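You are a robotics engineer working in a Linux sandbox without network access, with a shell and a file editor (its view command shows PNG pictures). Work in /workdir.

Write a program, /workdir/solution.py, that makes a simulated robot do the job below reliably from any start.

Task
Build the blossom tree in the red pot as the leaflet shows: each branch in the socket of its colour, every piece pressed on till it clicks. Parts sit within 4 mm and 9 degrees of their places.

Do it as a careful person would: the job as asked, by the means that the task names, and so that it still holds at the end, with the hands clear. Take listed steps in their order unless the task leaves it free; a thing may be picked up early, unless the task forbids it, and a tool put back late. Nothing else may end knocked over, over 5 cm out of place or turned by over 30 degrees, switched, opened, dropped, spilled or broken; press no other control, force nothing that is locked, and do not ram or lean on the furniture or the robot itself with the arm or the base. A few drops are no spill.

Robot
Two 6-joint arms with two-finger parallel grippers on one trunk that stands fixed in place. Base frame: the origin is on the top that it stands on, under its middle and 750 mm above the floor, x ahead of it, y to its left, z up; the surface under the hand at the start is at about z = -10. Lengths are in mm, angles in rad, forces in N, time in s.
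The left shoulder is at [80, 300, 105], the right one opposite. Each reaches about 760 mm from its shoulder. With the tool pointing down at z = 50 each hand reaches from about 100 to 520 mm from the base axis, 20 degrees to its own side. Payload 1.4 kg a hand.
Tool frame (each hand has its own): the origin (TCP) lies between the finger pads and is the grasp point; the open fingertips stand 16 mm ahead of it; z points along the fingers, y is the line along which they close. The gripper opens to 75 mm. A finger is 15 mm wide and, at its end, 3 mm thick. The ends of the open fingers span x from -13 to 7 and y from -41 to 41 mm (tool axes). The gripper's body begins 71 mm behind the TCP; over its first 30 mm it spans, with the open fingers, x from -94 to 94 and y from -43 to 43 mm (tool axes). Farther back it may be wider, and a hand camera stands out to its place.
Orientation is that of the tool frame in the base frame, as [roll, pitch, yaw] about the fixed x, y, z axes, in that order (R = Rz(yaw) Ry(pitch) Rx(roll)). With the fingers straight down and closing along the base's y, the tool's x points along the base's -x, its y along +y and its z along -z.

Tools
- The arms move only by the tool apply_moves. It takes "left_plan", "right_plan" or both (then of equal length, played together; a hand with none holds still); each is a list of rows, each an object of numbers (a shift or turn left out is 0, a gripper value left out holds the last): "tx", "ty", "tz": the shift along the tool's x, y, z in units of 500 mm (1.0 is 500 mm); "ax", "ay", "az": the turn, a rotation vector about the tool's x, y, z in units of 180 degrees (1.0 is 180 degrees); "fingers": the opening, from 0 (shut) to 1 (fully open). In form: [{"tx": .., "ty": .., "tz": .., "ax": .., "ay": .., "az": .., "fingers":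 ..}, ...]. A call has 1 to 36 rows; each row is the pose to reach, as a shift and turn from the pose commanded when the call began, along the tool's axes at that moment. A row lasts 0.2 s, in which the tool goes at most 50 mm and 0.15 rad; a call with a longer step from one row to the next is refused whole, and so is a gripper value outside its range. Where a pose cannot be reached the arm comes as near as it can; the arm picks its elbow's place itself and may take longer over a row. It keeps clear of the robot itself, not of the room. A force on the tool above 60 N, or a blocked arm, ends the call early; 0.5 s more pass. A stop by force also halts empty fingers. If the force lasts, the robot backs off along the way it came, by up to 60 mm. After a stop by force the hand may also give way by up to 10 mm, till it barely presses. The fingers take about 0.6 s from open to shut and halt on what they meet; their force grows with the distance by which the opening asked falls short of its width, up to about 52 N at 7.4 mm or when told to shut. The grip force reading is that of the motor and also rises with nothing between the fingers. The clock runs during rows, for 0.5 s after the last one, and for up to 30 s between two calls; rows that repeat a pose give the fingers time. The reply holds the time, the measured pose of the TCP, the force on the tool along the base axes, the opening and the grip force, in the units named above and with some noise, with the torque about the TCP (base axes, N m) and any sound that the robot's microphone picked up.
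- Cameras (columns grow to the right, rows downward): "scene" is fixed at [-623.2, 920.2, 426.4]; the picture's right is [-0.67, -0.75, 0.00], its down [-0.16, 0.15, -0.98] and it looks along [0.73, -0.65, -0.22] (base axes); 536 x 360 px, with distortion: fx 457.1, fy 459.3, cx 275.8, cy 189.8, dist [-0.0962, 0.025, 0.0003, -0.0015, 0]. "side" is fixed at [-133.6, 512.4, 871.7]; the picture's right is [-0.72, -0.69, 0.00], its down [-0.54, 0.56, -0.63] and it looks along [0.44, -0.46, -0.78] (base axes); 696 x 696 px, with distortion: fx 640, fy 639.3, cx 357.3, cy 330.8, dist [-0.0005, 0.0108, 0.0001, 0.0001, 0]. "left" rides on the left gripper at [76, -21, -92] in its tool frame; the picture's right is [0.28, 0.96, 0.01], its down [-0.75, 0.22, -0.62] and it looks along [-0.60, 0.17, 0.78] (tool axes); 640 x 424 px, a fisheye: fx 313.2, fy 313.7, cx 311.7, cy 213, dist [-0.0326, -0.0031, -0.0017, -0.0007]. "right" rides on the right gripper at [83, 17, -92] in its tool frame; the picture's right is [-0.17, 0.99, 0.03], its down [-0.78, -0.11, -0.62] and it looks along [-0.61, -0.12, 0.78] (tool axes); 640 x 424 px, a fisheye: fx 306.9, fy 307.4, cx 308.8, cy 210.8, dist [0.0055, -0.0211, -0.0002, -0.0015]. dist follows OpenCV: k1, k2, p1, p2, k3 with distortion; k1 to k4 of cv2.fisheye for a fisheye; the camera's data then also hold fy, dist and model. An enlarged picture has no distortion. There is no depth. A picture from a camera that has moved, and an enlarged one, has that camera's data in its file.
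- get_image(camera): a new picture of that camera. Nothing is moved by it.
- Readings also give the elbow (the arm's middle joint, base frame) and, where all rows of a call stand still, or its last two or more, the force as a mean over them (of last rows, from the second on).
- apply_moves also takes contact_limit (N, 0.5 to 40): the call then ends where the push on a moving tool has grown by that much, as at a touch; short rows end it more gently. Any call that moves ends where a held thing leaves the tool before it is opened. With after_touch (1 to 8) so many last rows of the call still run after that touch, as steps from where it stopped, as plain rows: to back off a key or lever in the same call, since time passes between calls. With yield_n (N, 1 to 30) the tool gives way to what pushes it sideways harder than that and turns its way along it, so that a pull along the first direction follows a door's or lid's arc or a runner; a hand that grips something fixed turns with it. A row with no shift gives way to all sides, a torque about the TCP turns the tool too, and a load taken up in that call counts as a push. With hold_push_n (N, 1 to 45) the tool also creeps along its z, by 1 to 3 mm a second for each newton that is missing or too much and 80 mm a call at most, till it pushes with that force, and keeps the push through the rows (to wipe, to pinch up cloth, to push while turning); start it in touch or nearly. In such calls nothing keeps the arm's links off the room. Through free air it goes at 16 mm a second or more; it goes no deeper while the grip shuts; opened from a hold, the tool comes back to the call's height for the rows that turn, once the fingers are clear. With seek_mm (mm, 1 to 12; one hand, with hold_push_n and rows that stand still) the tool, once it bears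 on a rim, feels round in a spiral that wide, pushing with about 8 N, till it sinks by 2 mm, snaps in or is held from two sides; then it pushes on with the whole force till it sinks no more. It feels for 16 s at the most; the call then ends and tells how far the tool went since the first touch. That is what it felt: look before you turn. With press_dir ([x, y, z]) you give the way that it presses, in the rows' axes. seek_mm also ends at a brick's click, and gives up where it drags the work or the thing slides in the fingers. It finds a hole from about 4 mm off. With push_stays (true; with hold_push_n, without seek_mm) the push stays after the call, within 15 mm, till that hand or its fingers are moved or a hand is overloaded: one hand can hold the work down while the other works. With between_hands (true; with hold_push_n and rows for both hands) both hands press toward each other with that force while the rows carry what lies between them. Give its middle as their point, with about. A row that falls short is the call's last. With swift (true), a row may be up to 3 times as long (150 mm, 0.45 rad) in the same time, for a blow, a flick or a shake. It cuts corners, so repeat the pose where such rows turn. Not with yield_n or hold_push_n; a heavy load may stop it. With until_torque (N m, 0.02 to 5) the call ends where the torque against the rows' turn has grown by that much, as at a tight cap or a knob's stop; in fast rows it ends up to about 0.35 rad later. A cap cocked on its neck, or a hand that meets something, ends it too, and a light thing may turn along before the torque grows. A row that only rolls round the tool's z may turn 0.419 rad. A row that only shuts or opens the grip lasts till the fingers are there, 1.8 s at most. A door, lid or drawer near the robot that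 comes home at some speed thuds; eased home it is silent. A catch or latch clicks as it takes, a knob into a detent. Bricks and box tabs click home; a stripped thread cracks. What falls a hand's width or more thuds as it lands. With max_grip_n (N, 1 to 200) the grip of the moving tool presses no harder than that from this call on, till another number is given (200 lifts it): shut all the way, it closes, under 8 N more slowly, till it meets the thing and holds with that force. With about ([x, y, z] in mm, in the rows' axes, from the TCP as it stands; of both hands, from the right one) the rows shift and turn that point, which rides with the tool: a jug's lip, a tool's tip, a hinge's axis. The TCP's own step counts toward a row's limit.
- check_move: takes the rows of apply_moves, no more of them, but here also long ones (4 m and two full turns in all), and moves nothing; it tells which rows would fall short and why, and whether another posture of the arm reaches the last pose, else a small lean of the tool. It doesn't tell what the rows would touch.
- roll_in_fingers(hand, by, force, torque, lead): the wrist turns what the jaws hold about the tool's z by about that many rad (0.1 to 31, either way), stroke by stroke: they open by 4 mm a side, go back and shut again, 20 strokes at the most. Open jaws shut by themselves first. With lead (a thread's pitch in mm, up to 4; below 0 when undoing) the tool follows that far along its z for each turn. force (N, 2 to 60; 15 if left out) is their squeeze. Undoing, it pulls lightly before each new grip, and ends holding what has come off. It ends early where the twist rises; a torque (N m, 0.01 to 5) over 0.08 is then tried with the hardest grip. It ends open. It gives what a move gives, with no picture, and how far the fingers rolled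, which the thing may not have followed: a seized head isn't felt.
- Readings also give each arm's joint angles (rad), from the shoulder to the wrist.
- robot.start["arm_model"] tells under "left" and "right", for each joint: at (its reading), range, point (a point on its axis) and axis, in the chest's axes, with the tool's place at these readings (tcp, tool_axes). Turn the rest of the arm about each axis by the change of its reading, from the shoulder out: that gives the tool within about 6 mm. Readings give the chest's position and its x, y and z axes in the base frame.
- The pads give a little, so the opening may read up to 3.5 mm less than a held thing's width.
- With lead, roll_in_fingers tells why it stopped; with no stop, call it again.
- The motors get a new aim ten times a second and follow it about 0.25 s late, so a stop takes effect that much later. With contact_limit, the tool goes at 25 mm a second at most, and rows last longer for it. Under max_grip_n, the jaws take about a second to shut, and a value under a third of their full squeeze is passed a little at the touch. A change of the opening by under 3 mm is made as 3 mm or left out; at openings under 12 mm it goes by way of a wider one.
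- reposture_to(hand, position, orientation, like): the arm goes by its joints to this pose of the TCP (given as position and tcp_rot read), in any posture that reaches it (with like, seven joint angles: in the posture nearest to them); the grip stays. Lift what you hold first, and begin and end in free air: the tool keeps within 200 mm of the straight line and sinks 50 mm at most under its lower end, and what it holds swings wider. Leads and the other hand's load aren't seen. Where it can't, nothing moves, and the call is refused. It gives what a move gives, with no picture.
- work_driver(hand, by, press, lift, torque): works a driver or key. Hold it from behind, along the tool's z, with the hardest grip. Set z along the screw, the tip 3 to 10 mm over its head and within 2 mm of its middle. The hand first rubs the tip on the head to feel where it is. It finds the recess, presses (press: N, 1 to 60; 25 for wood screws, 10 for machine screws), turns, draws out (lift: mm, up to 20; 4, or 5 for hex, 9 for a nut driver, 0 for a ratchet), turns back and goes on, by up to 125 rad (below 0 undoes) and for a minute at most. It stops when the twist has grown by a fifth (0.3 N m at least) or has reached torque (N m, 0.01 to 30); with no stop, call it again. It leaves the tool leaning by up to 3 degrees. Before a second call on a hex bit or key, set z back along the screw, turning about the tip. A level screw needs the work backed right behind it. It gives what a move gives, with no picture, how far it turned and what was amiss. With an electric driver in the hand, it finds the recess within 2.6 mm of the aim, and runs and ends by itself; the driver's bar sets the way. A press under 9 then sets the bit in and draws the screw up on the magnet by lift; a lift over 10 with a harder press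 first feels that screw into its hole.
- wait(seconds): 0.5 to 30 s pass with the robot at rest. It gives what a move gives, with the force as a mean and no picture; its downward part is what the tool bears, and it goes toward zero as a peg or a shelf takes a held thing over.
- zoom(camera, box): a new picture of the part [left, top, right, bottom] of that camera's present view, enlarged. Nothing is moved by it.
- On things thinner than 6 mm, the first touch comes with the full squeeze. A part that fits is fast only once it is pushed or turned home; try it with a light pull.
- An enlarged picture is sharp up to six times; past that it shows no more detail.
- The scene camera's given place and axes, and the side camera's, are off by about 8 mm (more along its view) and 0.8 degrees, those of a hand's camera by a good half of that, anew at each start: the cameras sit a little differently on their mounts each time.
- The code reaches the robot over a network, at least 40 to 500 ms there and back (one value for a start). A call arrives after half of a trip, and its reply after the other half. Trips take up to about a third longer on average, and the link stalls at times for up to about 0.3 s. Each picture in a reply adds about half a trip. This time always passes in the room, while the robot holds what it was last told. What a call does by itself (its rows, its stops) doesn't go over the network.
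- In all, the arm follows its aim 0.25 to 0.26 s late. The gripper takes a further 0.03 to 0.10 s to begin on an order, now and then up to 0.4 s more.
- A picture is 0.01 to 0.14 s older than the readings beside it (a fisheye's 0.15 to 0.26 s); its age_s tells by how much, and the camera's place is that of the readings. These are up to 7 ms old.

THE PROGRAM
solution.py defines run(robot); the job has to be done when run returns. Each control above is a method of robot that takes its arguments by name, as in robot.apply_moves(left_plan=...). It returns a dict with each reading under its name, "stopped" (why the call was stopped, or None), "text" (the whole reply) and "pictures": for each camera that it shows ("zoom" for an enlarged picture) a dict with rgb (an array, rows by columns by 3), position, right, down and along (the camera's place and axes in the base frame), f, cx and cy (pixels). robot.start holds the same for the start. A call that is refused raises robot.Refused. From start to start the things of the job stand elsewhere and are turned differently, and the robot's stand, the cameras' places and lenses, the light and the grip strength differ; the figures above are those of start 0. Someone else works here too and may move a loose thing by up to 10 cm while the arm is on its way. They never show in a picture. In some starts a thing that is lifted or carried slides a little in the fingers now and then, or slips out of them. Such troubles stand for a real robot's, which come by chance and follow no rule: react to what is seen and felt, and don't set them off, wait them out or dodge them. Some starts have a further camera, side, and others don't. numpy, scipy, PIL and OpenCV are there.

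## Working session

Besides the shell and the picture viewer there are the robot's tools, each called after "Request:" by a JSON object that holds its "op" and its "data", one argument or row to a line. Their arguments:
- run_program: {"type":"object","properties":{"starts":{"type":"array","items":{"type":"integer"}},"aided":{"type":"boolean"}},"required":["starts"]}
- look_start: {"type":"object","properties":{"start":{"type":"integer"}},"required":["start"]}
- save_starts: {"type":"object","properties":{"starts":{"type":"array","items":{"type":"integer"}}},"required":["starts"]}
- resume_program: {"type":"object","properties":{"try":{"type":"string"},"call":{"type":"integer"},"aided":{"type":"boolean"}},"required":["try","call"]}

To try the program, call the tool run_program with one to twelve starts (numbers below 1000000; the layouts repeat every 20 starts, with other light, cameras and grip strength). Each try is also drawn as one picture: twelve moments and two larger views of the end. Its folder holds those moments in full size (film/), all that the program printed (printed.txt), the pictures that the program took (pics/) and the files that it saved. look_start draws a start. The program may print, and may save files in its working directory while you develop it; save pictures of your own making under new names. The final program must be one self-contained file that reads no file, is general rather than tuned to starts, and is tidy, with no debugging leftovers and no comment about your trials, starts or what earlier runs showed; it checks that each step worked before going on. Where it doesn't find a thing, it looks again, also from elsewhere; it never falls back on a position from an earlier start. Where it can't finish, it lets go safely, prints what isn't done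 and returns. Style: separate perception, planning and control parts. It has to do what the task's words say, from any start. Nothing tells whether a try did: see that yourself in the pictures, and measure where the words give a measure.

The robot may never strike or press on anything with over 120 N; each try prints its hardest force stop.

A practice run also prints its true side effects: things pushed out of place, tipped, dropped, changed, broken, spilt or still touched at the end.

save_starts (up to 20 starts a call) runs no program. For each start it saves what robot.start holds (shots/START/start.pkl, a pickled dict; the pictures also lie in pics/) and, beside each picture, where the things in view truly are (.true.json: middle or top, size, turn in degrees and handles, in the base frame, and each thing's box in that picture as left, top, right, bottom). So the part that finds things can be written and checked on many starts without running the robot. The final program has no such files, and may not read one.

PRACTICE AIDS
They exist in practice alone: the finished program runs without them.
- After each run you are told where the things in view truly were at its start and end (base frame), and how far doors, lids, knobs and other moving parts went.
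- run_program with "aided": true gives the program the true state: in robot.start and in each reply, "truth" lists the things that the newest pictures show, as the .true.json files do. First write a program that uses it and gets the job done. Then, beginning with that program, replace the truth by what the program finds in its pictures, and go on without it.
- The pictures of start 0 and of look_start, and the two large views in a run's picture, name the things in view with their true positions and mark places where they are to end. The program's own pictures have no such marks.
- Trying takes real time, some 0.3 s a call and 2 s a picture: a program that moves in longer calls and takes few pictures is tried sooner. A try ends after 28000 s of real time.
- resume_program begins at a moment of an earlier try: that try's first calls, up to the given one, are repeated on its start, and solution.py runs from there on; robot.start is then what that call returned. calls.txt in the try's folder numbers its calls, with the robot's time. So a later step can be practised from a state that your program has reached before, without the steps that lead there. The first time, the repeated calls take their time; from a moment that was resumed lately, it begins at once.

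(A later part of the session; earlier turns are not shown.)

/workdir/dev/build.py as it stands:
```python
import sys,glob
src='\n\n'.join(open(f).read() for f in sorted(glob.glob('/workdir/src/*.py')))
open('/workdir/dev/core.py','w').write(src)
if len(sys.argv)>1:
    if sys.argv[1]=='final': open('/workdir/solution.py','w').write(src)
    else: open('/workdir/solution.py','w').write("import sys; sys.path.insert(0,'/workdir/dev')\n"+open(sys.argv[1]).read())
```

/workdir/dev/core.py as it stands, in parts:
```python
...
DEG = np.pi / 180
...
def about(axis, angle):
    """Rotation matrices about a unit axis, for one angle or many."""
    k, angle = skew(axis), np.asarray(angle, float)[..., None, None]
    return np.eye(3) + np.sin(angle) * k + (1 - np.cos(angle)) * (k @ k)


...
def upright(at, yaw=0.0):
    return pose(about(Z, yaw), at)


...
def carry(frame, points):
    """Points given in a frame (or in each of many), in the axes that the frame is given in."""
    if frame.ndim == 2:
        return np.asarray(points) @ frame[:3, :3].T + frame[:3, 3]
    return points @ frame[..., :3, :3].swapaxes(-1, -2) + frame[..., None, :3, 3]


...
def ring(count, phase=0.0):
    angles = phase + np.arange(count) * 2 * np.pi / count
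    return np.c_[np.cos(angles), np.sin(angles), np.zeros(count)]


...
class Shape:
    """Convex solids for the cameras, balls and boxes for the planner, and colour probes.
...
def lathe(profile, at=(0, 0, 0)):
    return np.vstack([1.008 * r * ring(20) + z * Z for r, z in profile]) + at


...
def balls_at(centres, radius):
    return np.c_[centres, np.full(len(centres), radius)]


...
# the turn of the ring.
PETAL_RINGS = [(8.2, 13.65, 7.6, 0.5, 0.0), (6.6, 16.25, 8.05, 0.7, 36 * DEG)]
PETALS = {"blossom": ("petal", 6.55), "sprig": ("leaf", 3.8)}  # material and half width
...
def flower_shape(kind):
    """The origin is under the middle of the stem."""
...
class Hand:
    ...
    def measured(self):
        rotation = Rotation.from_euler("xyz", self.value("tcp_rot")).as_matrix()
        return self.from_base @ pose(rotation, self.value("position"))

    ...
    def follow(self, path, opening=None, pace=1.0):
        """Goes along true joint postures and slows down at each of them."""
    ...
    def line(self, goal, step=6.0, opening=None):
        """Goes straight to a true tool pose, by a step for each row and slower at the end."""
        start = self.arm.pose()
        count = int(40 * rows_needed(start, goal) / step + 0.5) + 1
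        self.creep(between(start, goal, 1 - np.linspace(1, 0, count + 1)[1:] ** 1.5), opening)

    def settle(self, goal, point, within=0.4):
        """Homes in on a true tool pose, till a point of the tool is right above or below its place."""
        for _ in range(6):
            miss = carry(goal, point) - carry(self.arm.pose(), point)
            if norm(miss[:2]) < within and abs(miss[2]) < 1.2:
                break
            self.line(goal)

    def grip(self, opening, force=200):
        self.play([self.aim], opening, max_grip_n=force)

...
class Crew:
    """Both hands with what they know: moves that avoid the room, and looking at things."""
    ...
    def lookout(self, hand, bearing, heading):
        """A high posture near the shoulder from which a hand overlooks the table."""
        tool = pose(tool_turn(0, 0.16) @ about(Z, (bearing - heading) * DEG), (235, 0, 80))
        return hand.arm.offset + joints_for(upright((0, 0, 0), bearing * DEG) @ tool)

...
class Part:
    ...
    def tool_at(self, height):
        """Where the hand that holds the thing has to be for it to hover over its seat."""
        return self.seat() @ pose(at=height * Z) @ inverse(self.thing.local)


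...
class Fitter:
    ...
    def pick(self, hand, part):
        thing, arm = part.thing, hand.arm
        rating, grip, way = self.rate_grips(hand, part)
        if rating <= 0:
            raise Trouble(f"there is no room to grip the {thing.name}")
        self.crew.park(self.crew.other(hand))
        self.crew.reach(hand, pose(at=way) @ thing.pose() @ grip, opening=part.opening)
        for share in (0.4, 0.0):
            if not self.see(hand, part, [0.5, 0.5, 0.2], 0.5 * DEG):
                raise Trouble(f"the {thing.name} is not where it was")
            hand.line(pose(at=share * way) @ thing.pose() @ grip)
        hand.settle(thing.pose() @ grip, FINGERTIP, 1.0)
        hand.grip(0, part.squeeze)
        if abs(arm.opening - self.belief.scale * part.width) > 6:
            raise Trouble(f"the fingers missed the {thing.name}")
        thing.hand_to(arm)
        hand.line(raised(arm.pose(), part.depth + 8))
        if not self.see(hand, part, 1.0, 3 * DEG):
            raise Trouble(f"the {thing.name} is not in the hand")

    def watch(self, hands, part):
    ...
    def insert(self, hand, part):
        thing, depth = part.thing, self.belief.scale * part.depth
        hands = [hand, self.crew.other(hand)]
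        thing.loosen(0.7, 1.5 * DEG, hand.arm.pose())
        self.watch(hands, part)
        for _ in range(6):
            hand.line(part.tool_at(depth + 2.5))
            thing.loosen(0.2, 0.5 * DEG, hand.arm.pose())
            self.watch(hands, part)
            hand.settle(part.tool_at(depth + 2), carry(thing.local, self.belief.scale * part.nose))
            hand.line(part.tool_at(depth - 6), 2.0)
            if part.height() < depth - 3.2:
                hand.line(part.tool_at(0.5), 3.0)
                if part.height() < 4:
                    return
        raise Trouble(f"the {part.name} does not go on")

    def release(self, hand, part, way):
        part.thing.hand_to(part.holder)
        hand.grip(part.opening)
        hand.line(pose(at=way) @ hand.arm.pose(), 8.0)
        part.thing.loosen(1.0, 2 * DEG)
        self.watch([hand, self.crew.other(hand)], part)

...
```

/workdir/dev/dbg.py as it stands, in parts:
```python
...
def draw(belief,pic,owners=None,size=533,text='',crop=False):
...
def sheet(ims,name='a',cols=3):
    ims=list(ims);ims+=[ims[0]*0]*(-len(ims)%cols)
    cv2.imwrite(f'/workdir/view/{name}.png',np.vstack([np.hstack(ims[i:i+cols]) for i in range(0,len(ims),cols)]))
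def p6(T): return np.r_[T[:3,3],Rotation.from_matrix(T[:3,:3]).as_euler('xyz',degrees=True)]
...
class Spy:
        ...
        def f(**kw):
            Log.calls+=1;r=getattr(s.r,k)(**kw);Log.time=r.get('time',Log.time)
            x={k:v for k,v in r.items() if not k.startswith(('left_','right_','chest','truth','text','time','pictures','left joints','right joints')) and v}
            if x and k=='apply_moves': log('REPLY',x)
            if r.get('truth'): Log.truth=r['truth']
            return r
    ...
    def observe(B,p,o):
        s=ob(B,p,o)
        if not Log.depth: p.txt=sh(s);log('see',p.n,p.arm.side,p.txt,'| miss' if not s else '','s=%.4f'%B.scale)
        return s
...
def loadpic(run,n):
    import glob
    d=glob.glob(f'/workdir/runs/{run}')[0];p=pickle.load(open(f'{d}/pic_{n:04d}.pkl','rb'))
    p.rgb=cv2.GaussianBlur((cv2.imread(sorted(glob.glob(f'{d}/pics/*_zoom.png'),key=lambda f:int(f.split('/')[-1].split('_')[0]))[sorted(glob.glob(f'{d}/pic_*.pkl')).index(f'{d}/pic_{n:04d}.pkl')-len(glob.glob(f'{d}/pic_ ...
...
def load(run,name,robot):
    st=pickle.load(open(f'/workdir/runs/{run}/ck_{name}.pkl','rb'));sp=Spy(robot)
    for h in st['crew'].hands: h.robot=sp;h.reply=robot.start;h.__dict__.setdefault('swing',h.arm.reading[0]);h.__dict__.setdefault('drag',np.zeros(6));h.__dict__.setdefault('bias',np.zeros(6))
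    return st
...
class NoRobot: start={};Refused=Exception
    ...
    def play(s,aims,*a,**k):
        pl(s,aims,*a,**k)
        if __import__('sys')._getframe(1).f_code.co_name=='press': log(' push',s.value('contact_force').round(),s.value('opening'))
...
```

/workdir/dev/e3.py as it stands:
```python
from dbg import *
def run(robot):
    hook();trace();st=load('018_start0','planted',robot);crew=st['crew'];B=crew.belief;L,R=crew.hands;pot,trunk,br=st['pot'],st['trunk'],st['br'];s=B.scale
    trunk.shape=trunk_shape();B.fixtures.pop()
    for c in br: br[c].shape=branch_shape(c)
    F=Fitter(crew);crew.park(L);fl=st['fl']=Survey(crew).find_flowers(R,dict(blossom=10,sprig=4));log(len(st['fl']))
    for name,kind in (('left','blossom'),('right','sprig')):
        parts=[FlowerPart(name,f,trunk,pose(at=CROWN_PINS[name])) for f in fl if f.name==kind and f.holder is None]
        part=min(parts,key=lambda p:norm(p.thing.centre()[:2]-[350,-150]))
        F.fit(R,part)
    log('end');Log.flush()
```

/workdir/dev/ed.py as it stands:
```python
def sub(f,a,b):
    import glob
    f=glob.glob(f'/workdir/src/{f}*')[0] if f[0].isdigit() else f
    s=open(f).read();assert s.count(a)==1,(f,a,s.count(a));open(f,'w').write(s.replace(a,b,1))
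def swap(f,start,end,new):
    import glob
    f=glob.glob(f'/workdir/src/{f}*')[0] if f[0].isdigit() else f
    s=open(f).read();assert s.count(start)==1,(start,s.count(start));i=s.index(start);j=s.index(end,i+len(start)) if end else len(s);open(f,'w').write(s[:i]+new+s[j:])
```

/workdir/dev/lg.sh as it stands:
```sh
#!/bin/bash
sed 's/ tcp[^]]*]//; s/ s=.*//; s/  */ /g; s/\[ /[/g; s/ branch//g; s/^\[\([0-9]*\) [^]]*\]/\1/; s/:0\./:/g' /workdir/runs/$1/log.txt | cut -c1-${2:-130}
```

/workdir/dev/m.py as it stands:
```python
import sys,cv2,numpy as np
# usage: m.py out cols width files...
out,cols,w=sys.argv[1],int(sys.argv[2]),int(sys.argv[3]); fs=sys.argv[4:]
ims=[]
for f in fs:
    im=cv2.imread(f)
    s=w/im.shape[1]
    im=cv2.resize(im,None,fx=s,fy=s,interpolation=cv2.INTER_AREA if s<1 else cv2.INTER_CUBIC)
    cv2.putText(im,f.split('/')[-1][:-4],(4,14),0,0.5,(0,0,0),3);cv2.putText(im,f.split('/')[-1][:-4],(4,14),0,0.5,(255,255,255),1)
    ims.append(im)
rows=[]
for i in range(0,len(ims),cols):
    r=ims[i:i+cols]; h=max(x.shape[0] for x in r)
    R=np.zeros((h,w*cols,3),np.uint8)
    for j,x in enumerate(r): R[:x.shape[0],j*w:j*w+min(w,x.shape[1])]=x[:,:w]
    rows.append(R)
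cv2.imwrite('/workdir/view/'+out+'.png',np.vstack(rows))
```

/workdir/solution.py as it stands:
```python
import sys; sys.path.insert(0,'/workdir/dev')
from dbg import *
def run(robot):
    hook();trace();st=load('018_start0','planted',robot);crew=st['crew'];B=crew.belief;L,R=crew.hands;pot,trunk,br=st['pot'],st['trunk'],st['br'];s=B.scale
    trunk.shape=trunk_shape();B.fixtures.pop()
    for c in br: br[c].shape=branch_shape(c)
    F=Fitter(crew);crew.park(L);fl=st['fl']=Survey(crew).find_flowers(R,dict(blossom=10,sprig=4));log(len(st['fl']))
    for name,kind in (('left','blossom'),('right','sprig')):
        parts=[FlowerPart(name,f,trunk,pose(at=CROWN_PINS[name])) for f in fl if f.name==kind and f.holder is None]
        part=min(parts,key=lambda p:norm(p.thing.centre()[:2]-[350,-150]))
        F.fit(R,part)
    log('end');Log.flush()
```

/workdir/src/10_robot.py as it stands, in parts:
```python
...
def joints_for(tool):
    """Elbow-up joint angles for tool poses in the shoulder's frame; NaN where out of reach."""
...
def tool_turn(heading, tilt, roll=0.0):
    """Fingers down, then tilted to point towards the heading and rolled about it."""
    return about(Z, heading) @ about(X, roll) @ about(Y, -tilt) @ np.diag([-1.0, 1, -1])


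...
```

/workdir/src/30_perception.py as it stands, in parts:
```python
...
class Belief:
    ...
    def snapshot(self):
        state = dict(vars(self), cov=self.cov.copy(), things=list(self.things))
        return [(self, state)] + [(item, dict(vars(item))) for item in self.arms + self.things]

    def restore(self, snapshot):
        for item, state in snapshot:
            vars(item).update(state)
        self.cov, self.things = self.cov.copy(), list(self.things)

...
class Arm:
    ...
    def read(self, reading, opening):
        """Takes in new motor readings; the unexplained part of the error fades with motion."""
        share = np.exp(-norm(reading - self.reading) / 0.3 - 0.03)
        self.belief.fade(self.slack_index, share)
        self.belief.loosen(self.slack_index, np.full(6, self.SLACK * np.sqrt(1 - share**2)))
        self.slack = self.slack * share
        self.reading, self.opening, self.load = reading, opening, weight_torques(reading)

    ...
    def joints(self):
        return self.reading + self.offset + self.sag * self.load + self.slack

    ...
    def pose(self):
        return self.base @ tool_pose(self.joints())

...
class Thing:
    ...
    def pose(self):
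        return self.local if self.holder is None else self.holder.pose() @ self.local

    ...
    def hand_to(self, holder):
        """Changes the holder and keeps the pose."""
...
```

View /workdir/view/a.png

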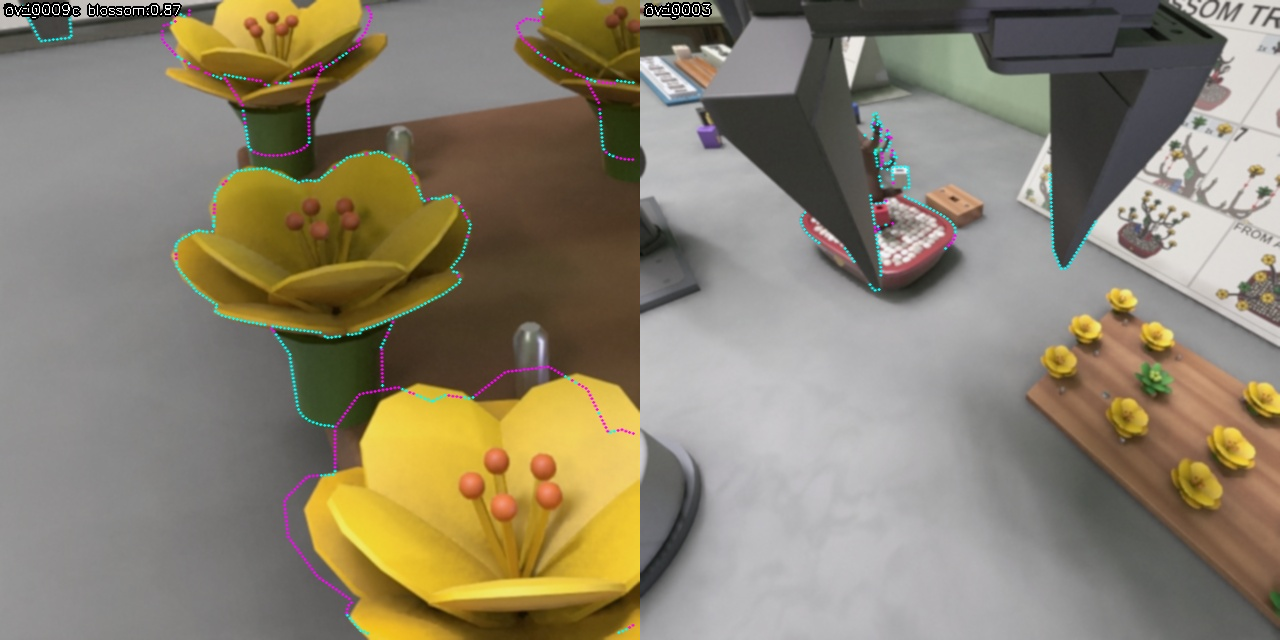

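```bash
cd /workdir/dev; cat > h1.py <<'EOF'
from dbg import *
from scipy.optimize import least_squares
run='027_start0'
P={n:loadpic(run,n) for n in (16,20,21,23,24,29,36,60)};p=P[16];B=p.arm.belief;f=[t for t in B.things if isinstance(t.holder,Arm)][0];trunk=[t for t in B.things if t.name=='trunk'][0]
rd={n:[(b.reading,b.opening) for b in P[n].arm.belief.arms] for n in P}
for n in P: P[n].arm=[a for a in B.arms if a.side==P[n].arm.side][0]
f.local[:3,3]=[7,-.2,27];s0=B.snapshot()
def go(sx,sy,sz,show=False):
    B.restore(s0);sh_=flower_shape('blossom');y=f.local[1,:3];x=np.cross(y,Z);sh_.points=sh_.points@(sx*np.outer(x,x)+sy*np.outer(y,y)+sz*np.outer(Z,Z));f.shape=sh_;o=[];ims=[]
    for n in P:
        for a,b in zip(B.arms,rd[n]): a.read(*b)
        o.append(observe(B,P[n],[f,trunk]).get(f,0))
        if show: ims.append(draw(B,P[n],[f],crop=True,size=500))
    if show: sheet(ims[1:3]+ims[-1:]);print(sx,sy,sz,np.array(o),p6(f.local))
    return np.mean(o)
v=np.array([1.07,.87,1.06]);b=go(*v)
for st in (.02,.01,.005):
    for it in range(2):
        for k in range(3):
            for s in (st,-st):
                w=v.copy();w[k]+=s;c=go(*w)
                if c>b: b,v=c,w
go(*v,True)
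EOF
rm -f ../view/a.png; python3 h1.py
```

```text
1.05 0.885 1.0550000000000002 [0.91 0.92 0.98 0.89 0.96 0.96 0.95 0.95] [  6.06  -0.42  28.38 179.4  -35.12 179.42]
```

View /workdir/view/a.png

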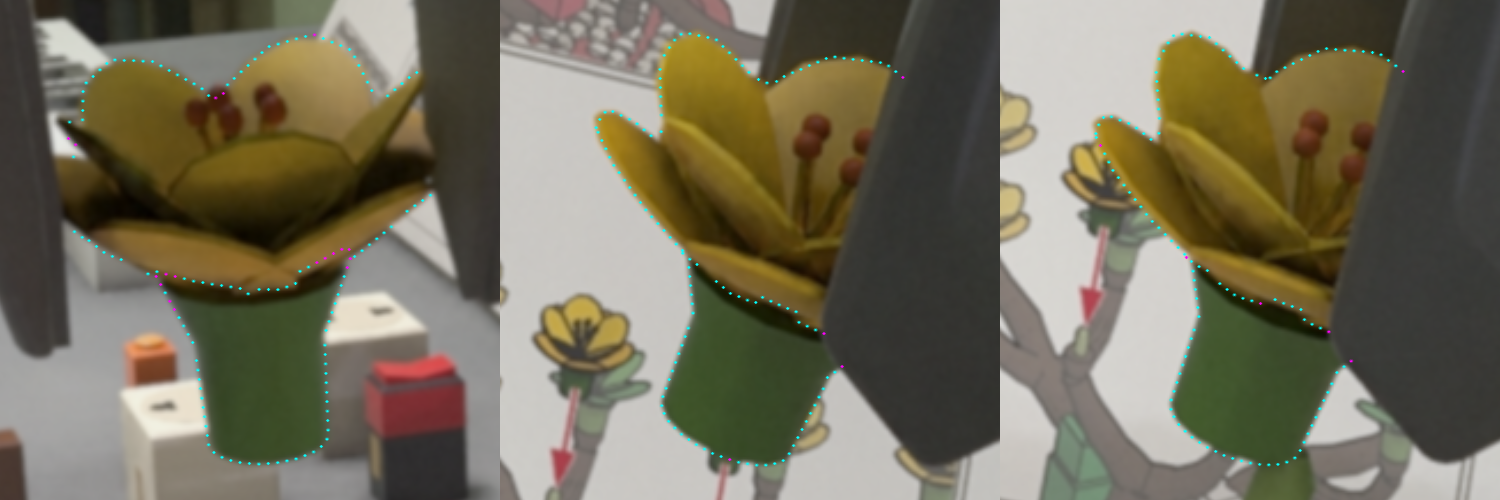

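```bash
cd /workdir/dev; cat > q.py <<'EOF'
from ed import *
swap('20','PETAL_RINGS = [','',''' PETAL_RINGS = [(8.63, 14.36, 8.0, 0.5, 0.0), (6.94, 17.1, 8.47, 0.7, 36 * DEG)]
PETALS = {"blossom": ("petal", 6.9), "sprig": ("leaf", 4.0)}  # material and half width
FLOWER_STEM = [(4.44, 0), (4.78, 6.7), (7.1, 11.6)]
FLOWER_HEAD, FLOWER_WIDTH, BOARD_HEIGHT = 18.0, 27.8, 10.0


def flower_shape(kind, pinch=X, ratio=1.0):
    """The origin is under the middle of the stem.  A grip squashes it to a ratio along a line."""
    material, width = PETALS[kind]
    solids = [("stem", lathe(FLOWER_STEM[i:i + 2])) for i in range(len(FLOWER_STEM) - 1)]
    solids.append((material, lathe([(5.2, 12.6), (3.7, 20)])))
    for out, up, length, slope, phase in PETAL_RINGS:
        petal = np.vstack([ring(12) * [length, width, 0] + z * Z for z in (-0.27, 0.27)])
        petal = carry(pose(about(Y, -slope), (out, 0, up)), petal)
        solids += [(material, petal @ about(Z, phase + k * 72 * DEG).T) for k in range(5)]
    squash = np.eye(3) - (1 - ratio) * np.outer(pinch, pinch)
    balls = [[0, 0, 4.5, 5], [0, 0, 14, 8], balls_at(10.5 * ring(10) + FLOWER_HEAD * Z, 5)]
    return Shape([(material, points @ squash) for material, points in solids], balls)
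'''[1:])
sub('70','''        thing.hand_to(arm)
''','''        thing.hand_to(arm)
        if thing.name in PETALS:
            ratio = min(1, arm.opening / self.belief.scale / FLOWER_WIDTH)
            thing.shape = flower_shape(thing.name, thing.local[1, :3], ratio)
''')
sub('70','''        hand.grip(part.opening)
''','''        hand.grip(part.opening)
        if part.thing.name in PETALS:
            part.thing.shape = flower_shape(part.thing.name)
''')
sub('70','''        for _ in range(6):
            hand.line(part.tool_at(depth + 2.5))''','''        for _ in range(3):
            hand.line(part.tool_at(depth + 3.5))''')
sub('70','part.tool_at(depth + 2), carry(thing.local, self.belief.scale * part.nose))','part.tool_at(depth + 3), carry(thing.local, self.belief.scale * part.nose), 0.5)')
EOF
python3 q.py; python3 build.py e3.py
```

```text
(no output)
```

Request:
{"op": "resume_program", "data": {
  "try": "018_start0",
  "call": 129
}}

```text
start 0: the program crashed; ended at 299 s after 49 calls; force stops 0; side effects: bt tip11 is still touched; picture: runs/028_start0/film.png
truly, at the start (base frame, mm): tree trunk middle [414.0, 143.0, 73.0], turned -88.0 degrees; red banded branch middle [276.0, 419.0, 30.0], turned -60.0 degrees; blue banded branch middle [373.0, 289.0, 30.0], turned 67.0 degrees; white banded branch middle [369.0, 429.0, 30.0], turned -136.0 degrees; green banded branch middle [280.0, 294.0, 30.0], turned 140.0 degrees; yellow blossom middle [305.0, -120.0, 11.0], turned -82.0 degrees; yellow blossom middle [405.0, -253.0, 11.0], turned -94.0 degrees; yellow blossom middle [298.0, -240.0, 11.0], turned -99.0 degrees; yellow blossom middle [371.0, -357.0, 11.0], turned -71.0 degrees; green leaf sprig middle [280.0,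 -304.0, 11.0], turned -97.0 degrees; yellow blossom middle [414.0, -118.0, 11.0], turned -102.0 degrees; yellow blossom middle [305.0, -185.0, 11.0], turned -88.0 degrees; green leaf sprig middle [330.0, -307.0, 11.0], turned -79.0 degrees; yellow blossom middle [342.0, -247.0, 11.0], turned -94.0 degrees; yellow blossom middle [426.0, -294.0, 11.0], turned -78.0 degrees; green leaf sprig middle [352.0, -183.0, 11.0], turned -91.0 degrees
truly, at the end (base frame, mm): tree trunk middle [287.0, 131.0, 94.0], turned -80.0 degrees; red banded branch middle [276.0, 419.0, 30.0], turned -60.0 degrees; blue banded branch middle [373.0, 289.0, 30.0], turned 67.0 degrees; white banded branch middle [369.0, 429.0, 30.0], turned -136.0 degrees; green banded branch middle [280.0, 294.0, 30.0], turned 140.0 degrees; yellow blossom middle [305.0, -120.0, 11.0], turned -82.0 degrees; yellow blossom middle [405.0, -253.0, 11.0], turned -94.0 degrees; yellow blossom middle [298.0, -240.0, 11.0], turned -99.0 degrees; yellow blossom middle [371.0, -357.0, 11.0], turned -71.0 degrees; green leaf sprig middle [280.0, -304.0, 11.0], turned -97.0 degrees; yellow blossom middle [414.0, -118.0, 11.0], turned -102.0 degrees; yellow blossom middle [305.0, -185.0, 11.0], turned -88.0 degrees; green leaf sprig middle [330.0, -307.0, 11.0], turned -79.0 degrees; yellow blossom middle [342.0, -247.0, 11.0], turned -94.0 degrees; yellow blossom middle [426.0, -294.0, 11.0], turned -78.0 degrees; green leaf sprig middle [352.0, -183.0, 11.0], turned -91.0 degrees
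Traceback (most recent call last):
  File "solution.py", line 11, in run
    F.fit(R,part)
    ~~~~~^^^^^^^^
  File "/workdir/dev/core.py", line 1766, in fit
    self.insert(hand, part)
    ~~~~~~~~~~~^^^^^^^^^^^^
  File "/workdir/dev/dbg.py", line 86, in g
    try: r=f(s,*a,**k)
           ~^^^^^^^^^^
  File "/workdir/dev/core.py", line 1729, in insert
    raise Trouble(f"the {part.name} does not go on")
core.Trouble: the left does not go on
```

```bash
cd /workdir/dev; ./lg.sh 028_start0
```

```text
0 start
7 14
7 rate_grips right left 0.76 [-4. 0. 24. 180. 35. 180.] [0. 0. 40.]
9 locate 9 right loc blossom:89
10 line e[-0.2 -0.1 -0.3] r F[1 0 1] op43.9 g0 
11 see 11 right blossom:92 
12 line e[0.2 0.2 0.4] r F[0 0 1] op43.9 g0 
13 grip r F[1 1 1] op25.1 g6 
14 line e[-0.2 0.3 -0.2] r F[0 -1 -1] op23.5 g11 
15 see 15 right blossom:80 
15 pick DONE left clicked=False local[8.8 0.2 22.1 178. -34.5 -177.9]
18 bring DONE left off[0.4 -2.4 20.6 -0.2 -0.8 -0.6] clicked=False local[8.8 0.2 22.1 178. -34.5 -177.9]
19 see 19 right trunk:87 
20 see 20 left blossom:85 trunk:79 
20 watch off[-2.7 0.3 17.3 0.9 1. 1.4]
21 line e[1.5 -1.2 -1.8] r F[-3 -5 -4] op23.4 g11 off[-0.8 -1.6 10.6 0.4 0.3 0. ]
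22 see 22 right trunk:88 
23 see 23 left blossom:88 trunk:77 
23 watch off[-1. -0.5 10.3 0.1 0.2 0.8]
24 line e[0.3 0.2 5.1] r F[0 -2 -1] op23.4 g10 off[0.6 -0.3 17. -0.2 -0.5 -0.1]
25 line e[0.1 0.4 2.1] r F[1 0 0] op23.4 g12 off[0.5 -0. 13.9 -0.1 -0.3 -0.1]
26 line e[-0.9 0.2 -1.1] r F[0 -2 -1] op23.4 g11 off[-0.2 1. 10.7 0.2 0.3 0.2]
27 line e[-0.5 1. -0.9] r F[1 3 2] op23.4 g11 off[0.8 0.8 10.9 0.1 0. 0.2]
28 line e[-0.2 0.1 -1.1] r F[3 7 5] op23.4 g11 off[0.1 0.3 10.7 0.1 0. -0. ]
29 line e[-0.9 0.6 3.8] r F[3 5 3] op27.8 g12 off[0.5 1.2 6.6 0.3 -0.5 0.2]
30 line e[-0.3 0.5 -1.5] r F[-4 -8 -6] op28.1 g13 off[0.5 0.5 10.8 0.2 -0.1 0.2]
31 see 31 right trunk:89 
32 see 32 left blossom:87 trunk:79 
32 watch off[0.5 1.4 11.3 0.1 -0.4 -0.2]
33 line e[0.9 -0.3 -1.3] r F[-2 -3 -2] op28.1 g14 off[-0.1 -1.1 10.5 -0.3 0.3 -0.2]
34 line e[0.9 -0.4 -0.7] r F[2 2 2] op28.1 g14 off[-0.1 -1.1 11.1 -0.3 0.1 -0. ]
35 line e[0.6 -0.8 3.1] r F[0 1 0] op28.1 g14 off[-0.6 -0.8 15. 0. -0.1 0. ]
36 line e[0.7 -0.7 0.4] r F[1 1 0] op28.1 g13 off[-0.6 -0.8 12.3 0.1 0.2 -0.1]
37 line e[-0.7 0.5 -0.6] r F[2 3 3] op28.1 g14 off[0.3 0.7 11.2 -0.1 -0. -0.2]
38 line e[-0.5 0.7 -0.8] r F[1 1 0] op28.1 g13 off[0.5 0.7 11. -0.1 0.1 -0. ]
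39 line e[-0.8 0.9 4.7] r F[0 3 2] op28.1 g14 off[0.9 1.1 7.5 0.1 -0.5 0.1]
40 line e[0.2 0.4 -0.2] r F[-1 -3 -3] op28.1 g14 off[0.5 0. 12.2 0.1 -0.2 0.4]
41 see 41 right trunk:89 
42 see 42 left blossom:89 trunk:77 
42 watch off[0.3 0.5 12.1 -0.2 -0.3 0.3]
43 line e[-0.3 0.6 0. ] r F[-2 -2 -2] op28.1 g13 off[0.6 0.4 11.8 -0.1 -0.2 0. ]
44 line e[-0.3 0.6 0. ] r F[-1 -3 -2] op28.1 g13 off[0.6 0.4 11.8 -0.1 -0.2 0. ]
45 line e[-0.2 0.6 0. ] r F[0 -2 -2] op28.1 g14 off[0.6 0.4 11.8 -0.1 -0.2 0. ]
46 line e[1.5 0.3 -1.2] r F[3 3 2] op28.1 g14 off[0.6 -1.3 10.6 0.1 0.4 -0.1]
47 line e[1.3 -0.6 -1.3] r F[2 3 2] op28.1 g14 off[-0.4 -1.4 10.5 0. 0.4 -0.1]
48 line e[0.6 -0.2 -1.2] r F[1 2 1] op28.1 g13 off[-0.2 -0.7 10.6 0. 0.4 0. ]
49 line e[0.4 0.8 7.3] r F[1 2 4] op28.1 g14 off[1.4 -0.2 10.2 -0.2 -1.1 0. ]
49 TROUBLE in insert the left does not go on
```

```bash
cd /workdir/dev; rm -f ../view/a.png; R=../runs/028_start0; python3 m.py a 2 640 $R/ov_0022.jpg $R/ov_0023.jpg $R/ov_0031.jpg $R/ov_0032.jpg; sed -n '150,162p' $R/calls.txt | cut -c1-200
```

```text
150 266.0 s apply_moves
151 266.2 s zoom
152 266.7 s zoom
153 268.3 s apply_moves
154 269.7 s apply_moves
155 270.8 s apply_moves
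156 272.2 s apply_moves
157 273.4 s apply_moves
158 275.8 s apply_moves
159 277.2 s apply_moves
160 277.5 s zoom
161 278.0 s zoom
162 279.4 s apply_moves
```

View /workdir/view/a.png

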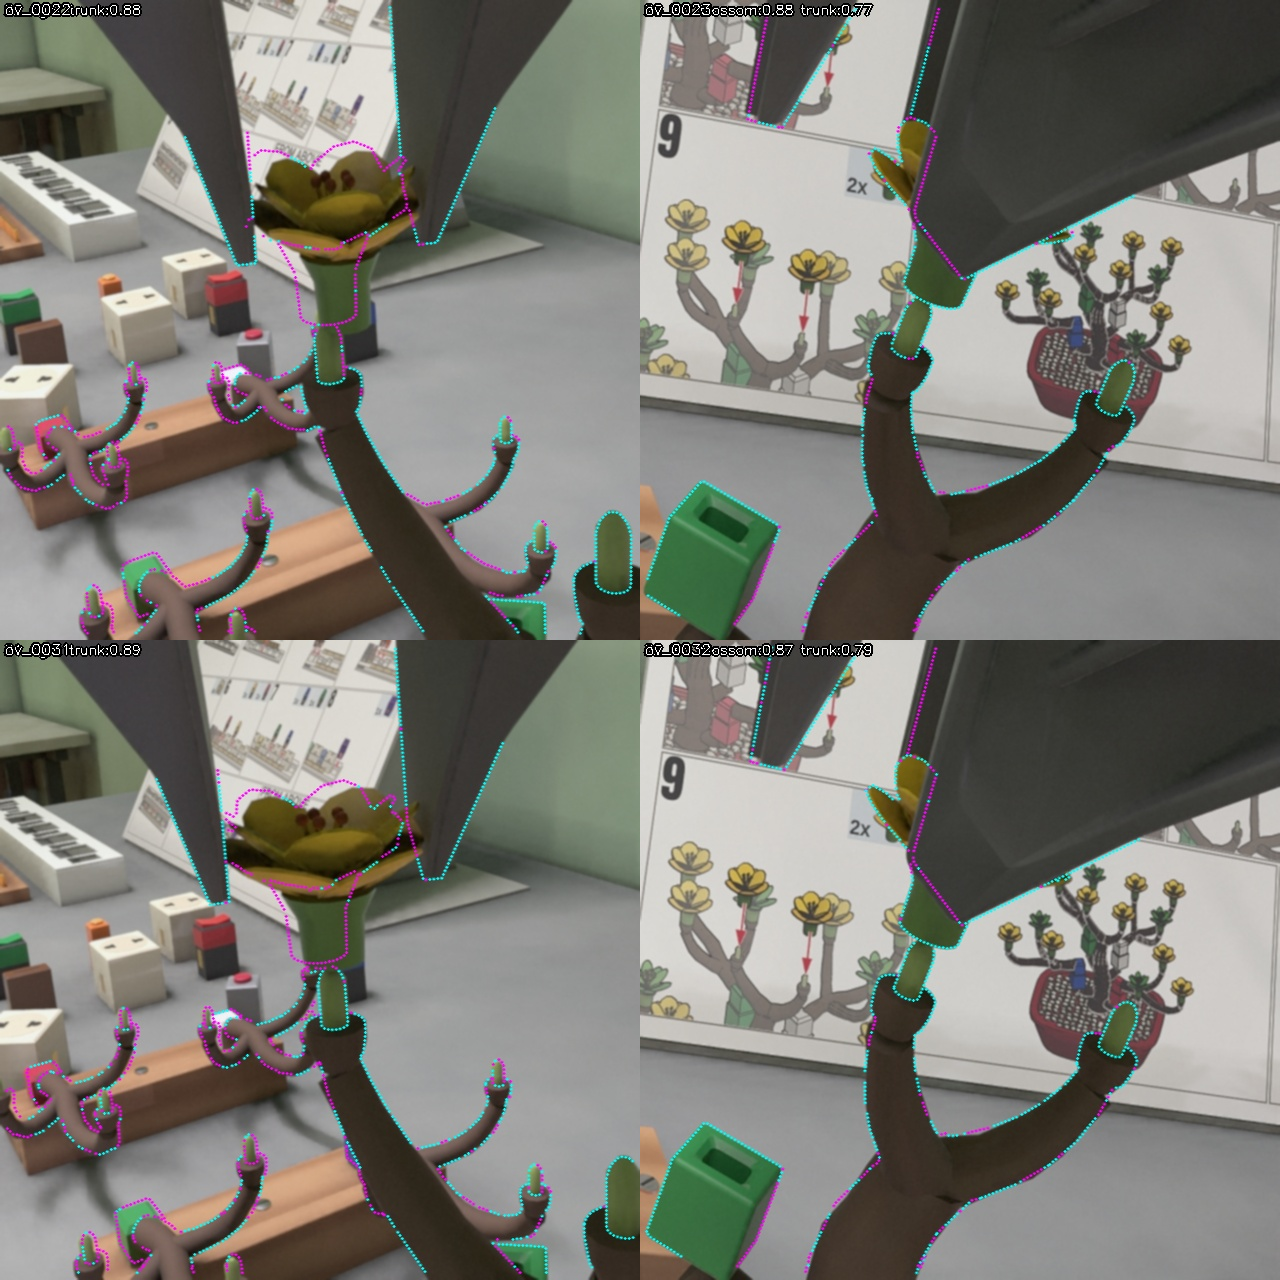

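```bash
cd /workdir/dev; cat > e4.py <<'EOF'
from dbg import *
def run(robot):
    crew=Crew(Spy(robot));rng=np.random.default_rng(1);out={}
    for h,sg in zip(crew.hands,(1,-1)):
        for name,T in (('far',upright((0,0,0),-sg*62*DEG)@pose(tool_turn(0,.6),(490,0,100))),('near',upright((0,0,0),-sg*40*DEG)@pose(tool_turn(.5,.3),(270,0,30)))):
            h.follow([h.arm.joints(),crew.lookout(h,-sg*50,-sg*50)]);q=joints_for(T);h.play([q,q,q]);rec=[]
            for a in (0.6,.4,.2,0,-.2,-.4,-.6,-.4,-.2,0,.2,.4,.6):
                h.play([q+a*DEG]*2);rec.append(np.r_[a,(joints_for(h.measured())-q)/DEG])
            out[h.side,name,'stairs']=np.array(rec)
            for tag,amps,rep_ in (('d1',np.linspace(1.2,.2,12),1),('d2',np.linspace(.55,.1,8),2)):
                rec=[]
                for k in range(6):
                    d=rng.uniform(-.4,.4,6);s=(-1)**k
                    h.play([q+(d+s*(-1)**i*a)*DEG for i,a in enumerate(amps) for _ in range(rep_)]+[q+d*DEG]);rec.append((joints_for(h.measured())-q)/DEG-d)
                out[h.side,name,tag]=np.array(rec)
        h.follow([h.arm.joints(),crew.lookout(h,-sg*50,-sg*50)]);h.follow([h.arm.joints(),crew.lookout(h,10*sg,10*sg)])
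    pickle.dump(out,open('fr.pkl','wb'))
EOF
python3 build.py e4.py
```

```text
(no output)
```

Request:
{"op": "run_program", "data": {
  "starts": [0,22,31],
  "aided": true
}}

```text
start 0: the program ran to its end; ended at 280 s after 114 calls; force stops 0; side effects: none; picture: runs/029_start0/film.png
truly, at the start (base frame, mm): tree trunk middle [414.0, 143.0, 73.0], turned -88.0 degrees; red banded branch middle [276.0, 419.0, 30.0], turned -60.0 degrees; blue banded branch middle [373.0, 289.0, 30.0], turned 67.0 degrees; white banded branch middle [369.0, 429.0, 30.0], turned -136.0 degrees; green banded branch middle [280.0, 294.0, 30.0], turned 140.0 degrees; yellow blossom middle [305.0, -120.0, 11.0], turned -82.0 degrees; yellow blossom middle [405.0, -253.0, 11.0], turned -94.0 degrees; yellow blossom middle [298.0, -240.0, 11.0], turned -99.0 degrees; yellow blossom middle [371.0, -357.0, 11.0], turned -71.0 degrees; green leaf sprig middle [280.0, -304.0, 11.0], turned -97.0 degrees; yellow blossom middle [414.0, -118.0, 11.0], turned -102.0 degrees; yellow blossom middle [305.0, -185.0, 11.0], turned -88.0 degrees; green leaf sprig middle [330.0, -307.0, 11.0], turned -79.0 degrees; yellow blossom middle [342.0, -247.0, 11.0], turned -94.0 degrees; yellow blossom middle [426.0, -294.0, 11.0], turned -78.0 degrees; green leaf sprig middle [352.0, -183.0, 11.0], turned -91.0 degrees
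truly, at the end (base frame, mm): tree trunk middle [414.0, 143.0, 73.0], turned -88.0 degrees; red banded branch middle [276.0, 419.0, 30.0], turned -60.0 degrees; blue banded branch middle [373.0, 289.0, 30.0], turned 67.0 degrees; white banded branch middle [369.0, 429.0, 30.0], turned -136.0 degrees; green banded branch middle [280.0, 294.0, 30.0], turned 140.0 degrees; yellow blossom middle [305.0, -120.0, 11.0], turned -82.0 degrees; yellow blossom middle [405.0, -253.0, 11.0], turned -94.0 degrees; yellow blossom middle [298.0, -240.0, 11.0], turned -99.0 degrees; yellow blossom middle [371.0, -357.0, 11.0], turned -71.0 degrees; green leaf sprig middle [280.0, -304.0, 11.0], turned -97.0 degrees; yellow blossom middle [414.0, -118.0, 11.0], turned -102.0 degrees; yellow blossom middle [305.0, -185.0, 11.0], turned -88.0 degrees; green leaf sprig middle [330.0, -307.0, 11.0], turned -79.0 degrees; yellow blossom middle [342.0, -247.0, 11.0], turned -94.0 degrees; yellow blossom middle [426.0, -294.0, 11.0], turned -78.0 degrees; green leaf sprig middle [352.0, -183.0, 11.0], turned -91.0 degrees

start 22: the program ran to its end; ended at 279 s after 114 calls; force stops 0; side effects: none; picture: runs/029_start22/film.png
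truly, at the start (base frame, mm): tree trunk middle [390.0, 158.0, 73.0], turned -84.0 degrees; red banded branch middle [236.0, 427.0, 33.0], turned -56.0 degrees; blue banded branch middle [335.0, 304.0, 33.0], turned 71.0 degrees; white banded branch middle [322.0, 442.0, 33.0], turned -132.0 degrees; green banded branch middle [248.0, 302.0, 33.0], turned 144.0 degrees; yellow blossom middle [360.0, -236.0, 15.0], turned -92.0 degrees; yellow blossom middle [293.0, -287.0, 15.0], turned -82.0 degrees; yellow blossom middle [352.0, -168.0, 15.0], turned -71.0 degrees; yellow blossom middle [414.0, -216.0, 15.0], turned -100.0 degrees; green leaf sprig middle [378.0, -325.0, 15.0], turned -85.0 degrees; yellow blossom middle [302.0, -179.0, 15.0], turned -83.0 degrees; yellow blossom middle [304.0, -232.0, 15.0], turned -77.0 degrees; green leaf sprig middle [288.0, -129.0, 15.0], turned -77.0 degrees; yellow blossom middle [413.0, -169.0, 15.0], turned -91.0 degrees; yellow blossom middle [414.0, -296.0, 15.0], turned -73.0 degrees; green leaf sprig middle [300.0, -352.0, 15.0], turned -74.0 degrees
truly, at the end (base frame, mm): tree trunk middle [390.0, 158.0, 73.0], turned -84.0 degrees; red banded branch middle [236.0, 427.0, 33.0], turned -56.0 degrees; blue banded branch middle [335.0, 304.0, 33.0], turned 71.0 degrees; white banded branch middle [322.0, 442.0, 33.0], turned -132.0 degrees; green banded branch middle [248.0, 302.0, 33.0], turned 144.0 degrees; yellow blossom middle [360.0, -236.0, 15.0], turned -92.0 degrees; yellow blossom middle [293.0, -287.0, 15.0], turned -82.0 degrees; yellow blossom middle [352.0, -168.0, 15.0], turned -71.0 degrees; yellow blossom middle [414.0, -216.0, 15.0], turned -100.0 degrees; green leaf sprig middle [378.0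, -325.0, 15.0], turned -85.0 degrees; yellow blossom middle [302.0, -179.0, 15.0], turned -83.0 degrees; yellow blossom middle [304.0, -232.0, 15.0], turned -77.0 degrees; green leaf sprig middle [288.0, -129.0, 15.0], turned -77.0 degrees; yellow blossom middle [413.0, -169.0, 15.0], turned -91.0 degrees; yellow blossom middle [414.0, -296.0, 15.0], turned -73.0 degrees; green leaf sprig middle [300.0, -352.0, 15.0], turned -74.0 degrees

start 31: the program ran to its end; ended at 260 s after 114 calls; force stops 0; side effects: none; picture: runs/029_start31/film.png
truly, at the start (base frame, mm): tree trunk middle [364.0, 218.0, 81.0], turned -76.0 degrees; red banded branch middle [167.0, 456.0, 37.0], turned -47.0 degrees; blue banded branch middle [292.0, 351.0, 37.0], turned 80.0 degrees; white banded branch middle [258.0, 486.0, 37.0], turned -123.0 degrees; green banded branch middle [198.0, 335.0, 37.0], turned 153.0 degrees; yellow blossom middle [312.0, -63.0, 17.0], turned -80.0 degrees; yellow blossom middle [403.0, -170.0, 17.0], turned -82.0 degrees; yellow blossom middle [372.0, -111.0, 17.0], turned -70.0 degrees; yellow blossom middle [408.0, -291.0, 17.0], turned -79.0 degrees; green leaf sprig middle [333.0, -188.0, 17.0], turned -76.0 degrees; yellow blossom middle [337.0, -237.0, 17.0], turned -82.0 degrees; yellow blossom middle [348.0, -307.0, 17.0], turned -95.0 degrees; green leaf sprig middle [330.0, -136.0, 17.0], turned -89.0 degrees; yellow blossom middle [451.0, -149.0, 17.0], turned -68.0 degrees; yellow blossom middle [427.0, -51.0, 17.0], turned -56.0 degrees; green leaf sprig middle [443.0, -210.0, 17.0], turned -74.0 degrees
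truly, at the end (base frame, mm): tree trunk middle [364.0, 218.0, 81.0], turned -76.0 degrees; red banded branch middle [167.0, 456.0, 37.0], turned -47.0 degrees; blue banded branch middle [292.0, 351.0, 37.0], turned 80.0 degrees; white banded branch middle [258.0, 486.0, 37.0], turned -123.0 degrees; green banded branch middle [198.0, 335.0, 37.0], turned 153.0 degrees; yellow blossom middle [312.0, -63.0, 17.0], turned -80.0 degrees; yellow blossom middle [403.0, -170.0, 17.0], turned -82.0 degrees; yellow blossom middle [372.0, -111.0, 17.0], turned -70.0 degrees; yellow blossom middle [408.0, -291.0, 17.0], turned -79.0 degrees; green leaf sprig middle [333.0, -188.0, 17.0], turned -76.0 degrees; yellow blossom middle [337.0, -237.0, 17.0], turned -82.0 degrees; yellow blossom middle [348.0, -307.0, 17.0], turned -95.0 degrees; green leaf sprig middle [330.0, -136.0, 17.0], turned -89.0 degrees; yellow blossom middle [451.0, -149.0, 17.0], turned -68.0 degrees; yellow blossom middle [427.0, -51.0, 17.0], turned -56.0 degrees; green leaf sprig middle [443.0, -210.0, 17.0], turned -74.0 degrees
```

```bash
cd /workdir/dev; cat > q.py <<'EOF'
from dbg import *
for n in (0,22,31):
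    o=pickle.load(open(f'../runs/029_start{n}/fr.pkl','rb'))
    for side in ('left','right'):
        for nm_ in ('far','near'):
            s=o[side,nm_,'stairs'];up=s[-1,1:]-.6;dn=s[6,1:]+.6
            print(n,side[0],nm_,'fric',(dn-up)/2,'bias',(dn+up)/2,'d1',o[side,nm_,'d1'].std(0),'d2',o[side,nm_,'d2'].std(0))
    if n==0: print(o['right','far','stairs'],o['right','far','d1'],o['right','far','d2'],sep='\n')
EOF
python3 q.py | sed 's/0\././g; s/  */ /g'
```

```text
0 l far fric [ .18 .21 .08 .28 .12 -. ] bias [ .04 -.23 .47 -.33 .06 -.06] d1 [.04 .1 .23 .25 .08 .03] d2 [.06 .15 .12 .14 .03 .04]
0 l near fric [ .1 .35 -.01 .28 .23 .04] bias [ .28 .06 .16 .08 -.14 .23] d1 [.08 .05 .06 .07 .09 .09] d2 [.2 .06 .06 .09 .13 .1 ]
0 r far fric [ .14 .41 -.3 .29 .26 .08] bias [-.15 .24 -.18 .02 .15 .1 ] d1 [.11 .23 .29 .27 .07 .08] d2 [.12 .15 .37 .24 .11 .05]
0 r near fric [ .07 .45 -.01 .31 .37 . ] bias [-.02 .21 -.07 .07 .06 -.04] d1 [.05 .04 .11 .13 .07 .12] d2 [.1 .03 .12 .08 .13 .16]
[[ .6 .64 .16 .81 .11 .13 .56]
 [ .4 .49 .89 -.37 .85 .18 .48]
 [ .2 .31 .6 -.07 .27 .13 .29]
 [ . .15 .34 .09 -.04 .24 -.04]
 [-.2 -.13 .28 -.55 .04 .12 -.04]
 [-.4 -.31 .06 -.61 -.19 -.15 -.32]
 [-.6 -.61 .05 -1.07 -.29 -.18 -.43]
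 [-.4 -.51 .02 -.64 -.41 -.18 -.44]
 [-.2 -.38 .02 -.55 -.22 -.18 -.28]
 [ . -.14 .07 .25 -.33 -.29 -.05]
 [ .2 .08 .23 -.16 .34 -. .14]
 [ .4 .19 .4 .01 .45 .23 .14]
 [ .6 .31 .43 .72 .33 .49 .62]]
[[-.16 .33 -.15 -.05 -.03 -.01]
 [ .01 -.08 -. -.07 .08 .1 ]
 [-.03 .15 -.12 -.13 .06 .12]
 [ .01 .1 .12 -.3 .02 .04]
 [-.21 -. .04 -.17 .06 -.11]
 [ .13 .61 -.76 .55 -.13 -.06]]
[[-.14 .11 -.04 .17 .2 .04]
 [ .08 .29 -.01 -.05 .13 -.01]
 [-.17 .48 -.19 .03 .06 -.05]
 [-.19 .43 -.95 .55 -.03 -.08]
 [ .11 .32 .19 -.21 -.14 -.06]
 [-.09 .07 .01 .15 .09 .06]]
22 l far fric [ .1 .18 -.16 .09 .05 .09] bias [ .18 .68 -1.07 .47 -.04 .09] d1 [.12 .25 .56 .35 .12 .08] d2 [.09 .22 .32 .17 .15 .09]
22 l near fric [ .21 .39 -.16 .31 .02 .16] bias [-.07 .03 -. .09 -.07 .02] d1 [.13 .1 .09 .14 .11 .08] d2 [.11 .1 .14 .07 .09 .06]
22 r far fric [ .07 .32 -.04 .06 .38 .16] bias [ .13 -.03 .34 -.17 -.15 -.05] d1 [.09 .23 .43 .24 .04 .07] d2 [.13 .15 .38 .18 .11 .13]
22 r near fric [.07 .37 .11 .23 .36 . ] bias [ .1 .03 .05 -.13 -.13 .11] d1 [.11 .04 .13 .13 .05 .15] d2 [.12 .1 .12 .07 .12 .13]
31 l far fric [.08 .25 .14 .15 .25 .22] bias [-.07 -.04 .2 -.22 .02 .16] d1 [.08 .12 .26 .25 .07 .05] d2 [.07 .14 .44 .34 .09 .04]
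31 l near fric [.2 .36 .15 .32 .15 .14] bias [ . -.12 .22 -.16 .01 .2 ] d1 [.04 .08 .08 .07 .04 .1 ] d2 [.08 .07 .06 .08 .03 .1 ]
31 r far fric [ .16 .23 -.17 .19 .01 .07] bias [ .05 .08 -.08 .11 -.07 .05] d1 [.08 .12 .29 .24 .03 .06] d2 [.05 .16 .4 .31 .12 .07]
31 r near fric [.13 .29 .18 .31 .3 .05] bias [ .05 -.01 -.05 .07 -.08 .05] d1 [.04 .05 .09 .09 .06 .04] d2 [.17 .08 .09 .06 .12 .05]
```

```bash
cd /workdir/dev; cat > e4.py <<'EOF'
from dbg import *
def run(robot):
    crew=Crew(Spy(robot));rng=np.random.default_rng(1);out={}
    def raw(h): return {k:v for k,v in h.reply.items() if k!='pictures'}
    for h,sg in zip(crew.hands,(1,-1)):
        for name,T in (('far',upright((0,0,0),-sg*62*DEG)@pose(tool_turn(0,.6),(490,0,100))),('near',upright((0,0,0),-sg*40*DEG)@pose(tool_turn(.5,.3),(270,0,30)))):
            h.follow([h.arm.joints(),crew.lookout(h,-sg*50,-sg*50)]);q=joints_for(T);h.play([q,q,q]);rec=[]
            for a in (.6,.6,.6,.6,.6,0.6,.4,.2,0,-.2,-.4,-.6,-.4,-.2,0,.2,.4,.6):
                h.play([q+a*DEG]*2);rec.append((h.aim,raw(h)))
            out[h.side,name,'stairs']=rec
            for tag,amps,rep_ in (('d1',np.linspace(1.2,.2,12),1),('d2',np.linspace(.55,.1,8),2)):
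                rec=[]
                for k in range(6):
                    d=rng.uniform(-.4,.4,6);s=(-1)**k
                    h.play([q+(d+s*(-1)**i*a)*DEG for i,a in enumerate(amps) for _ in range(rep_)]+[q+d*DEG]);rec.append((h.aim,raw(h)))
                out[h.side,name,tag]=rec
        h.follow([h.arm.joints(),crew.lookout(h,-sg*50,-sg*50)]);h.follow([h.arm.joints(),crew.lookout(h,10*sg,10*sg)])
    pickle.dump(out,open('fr.pkl','wb'))
EOF
python3 build.py e4.py
```

```text
(no output)
```

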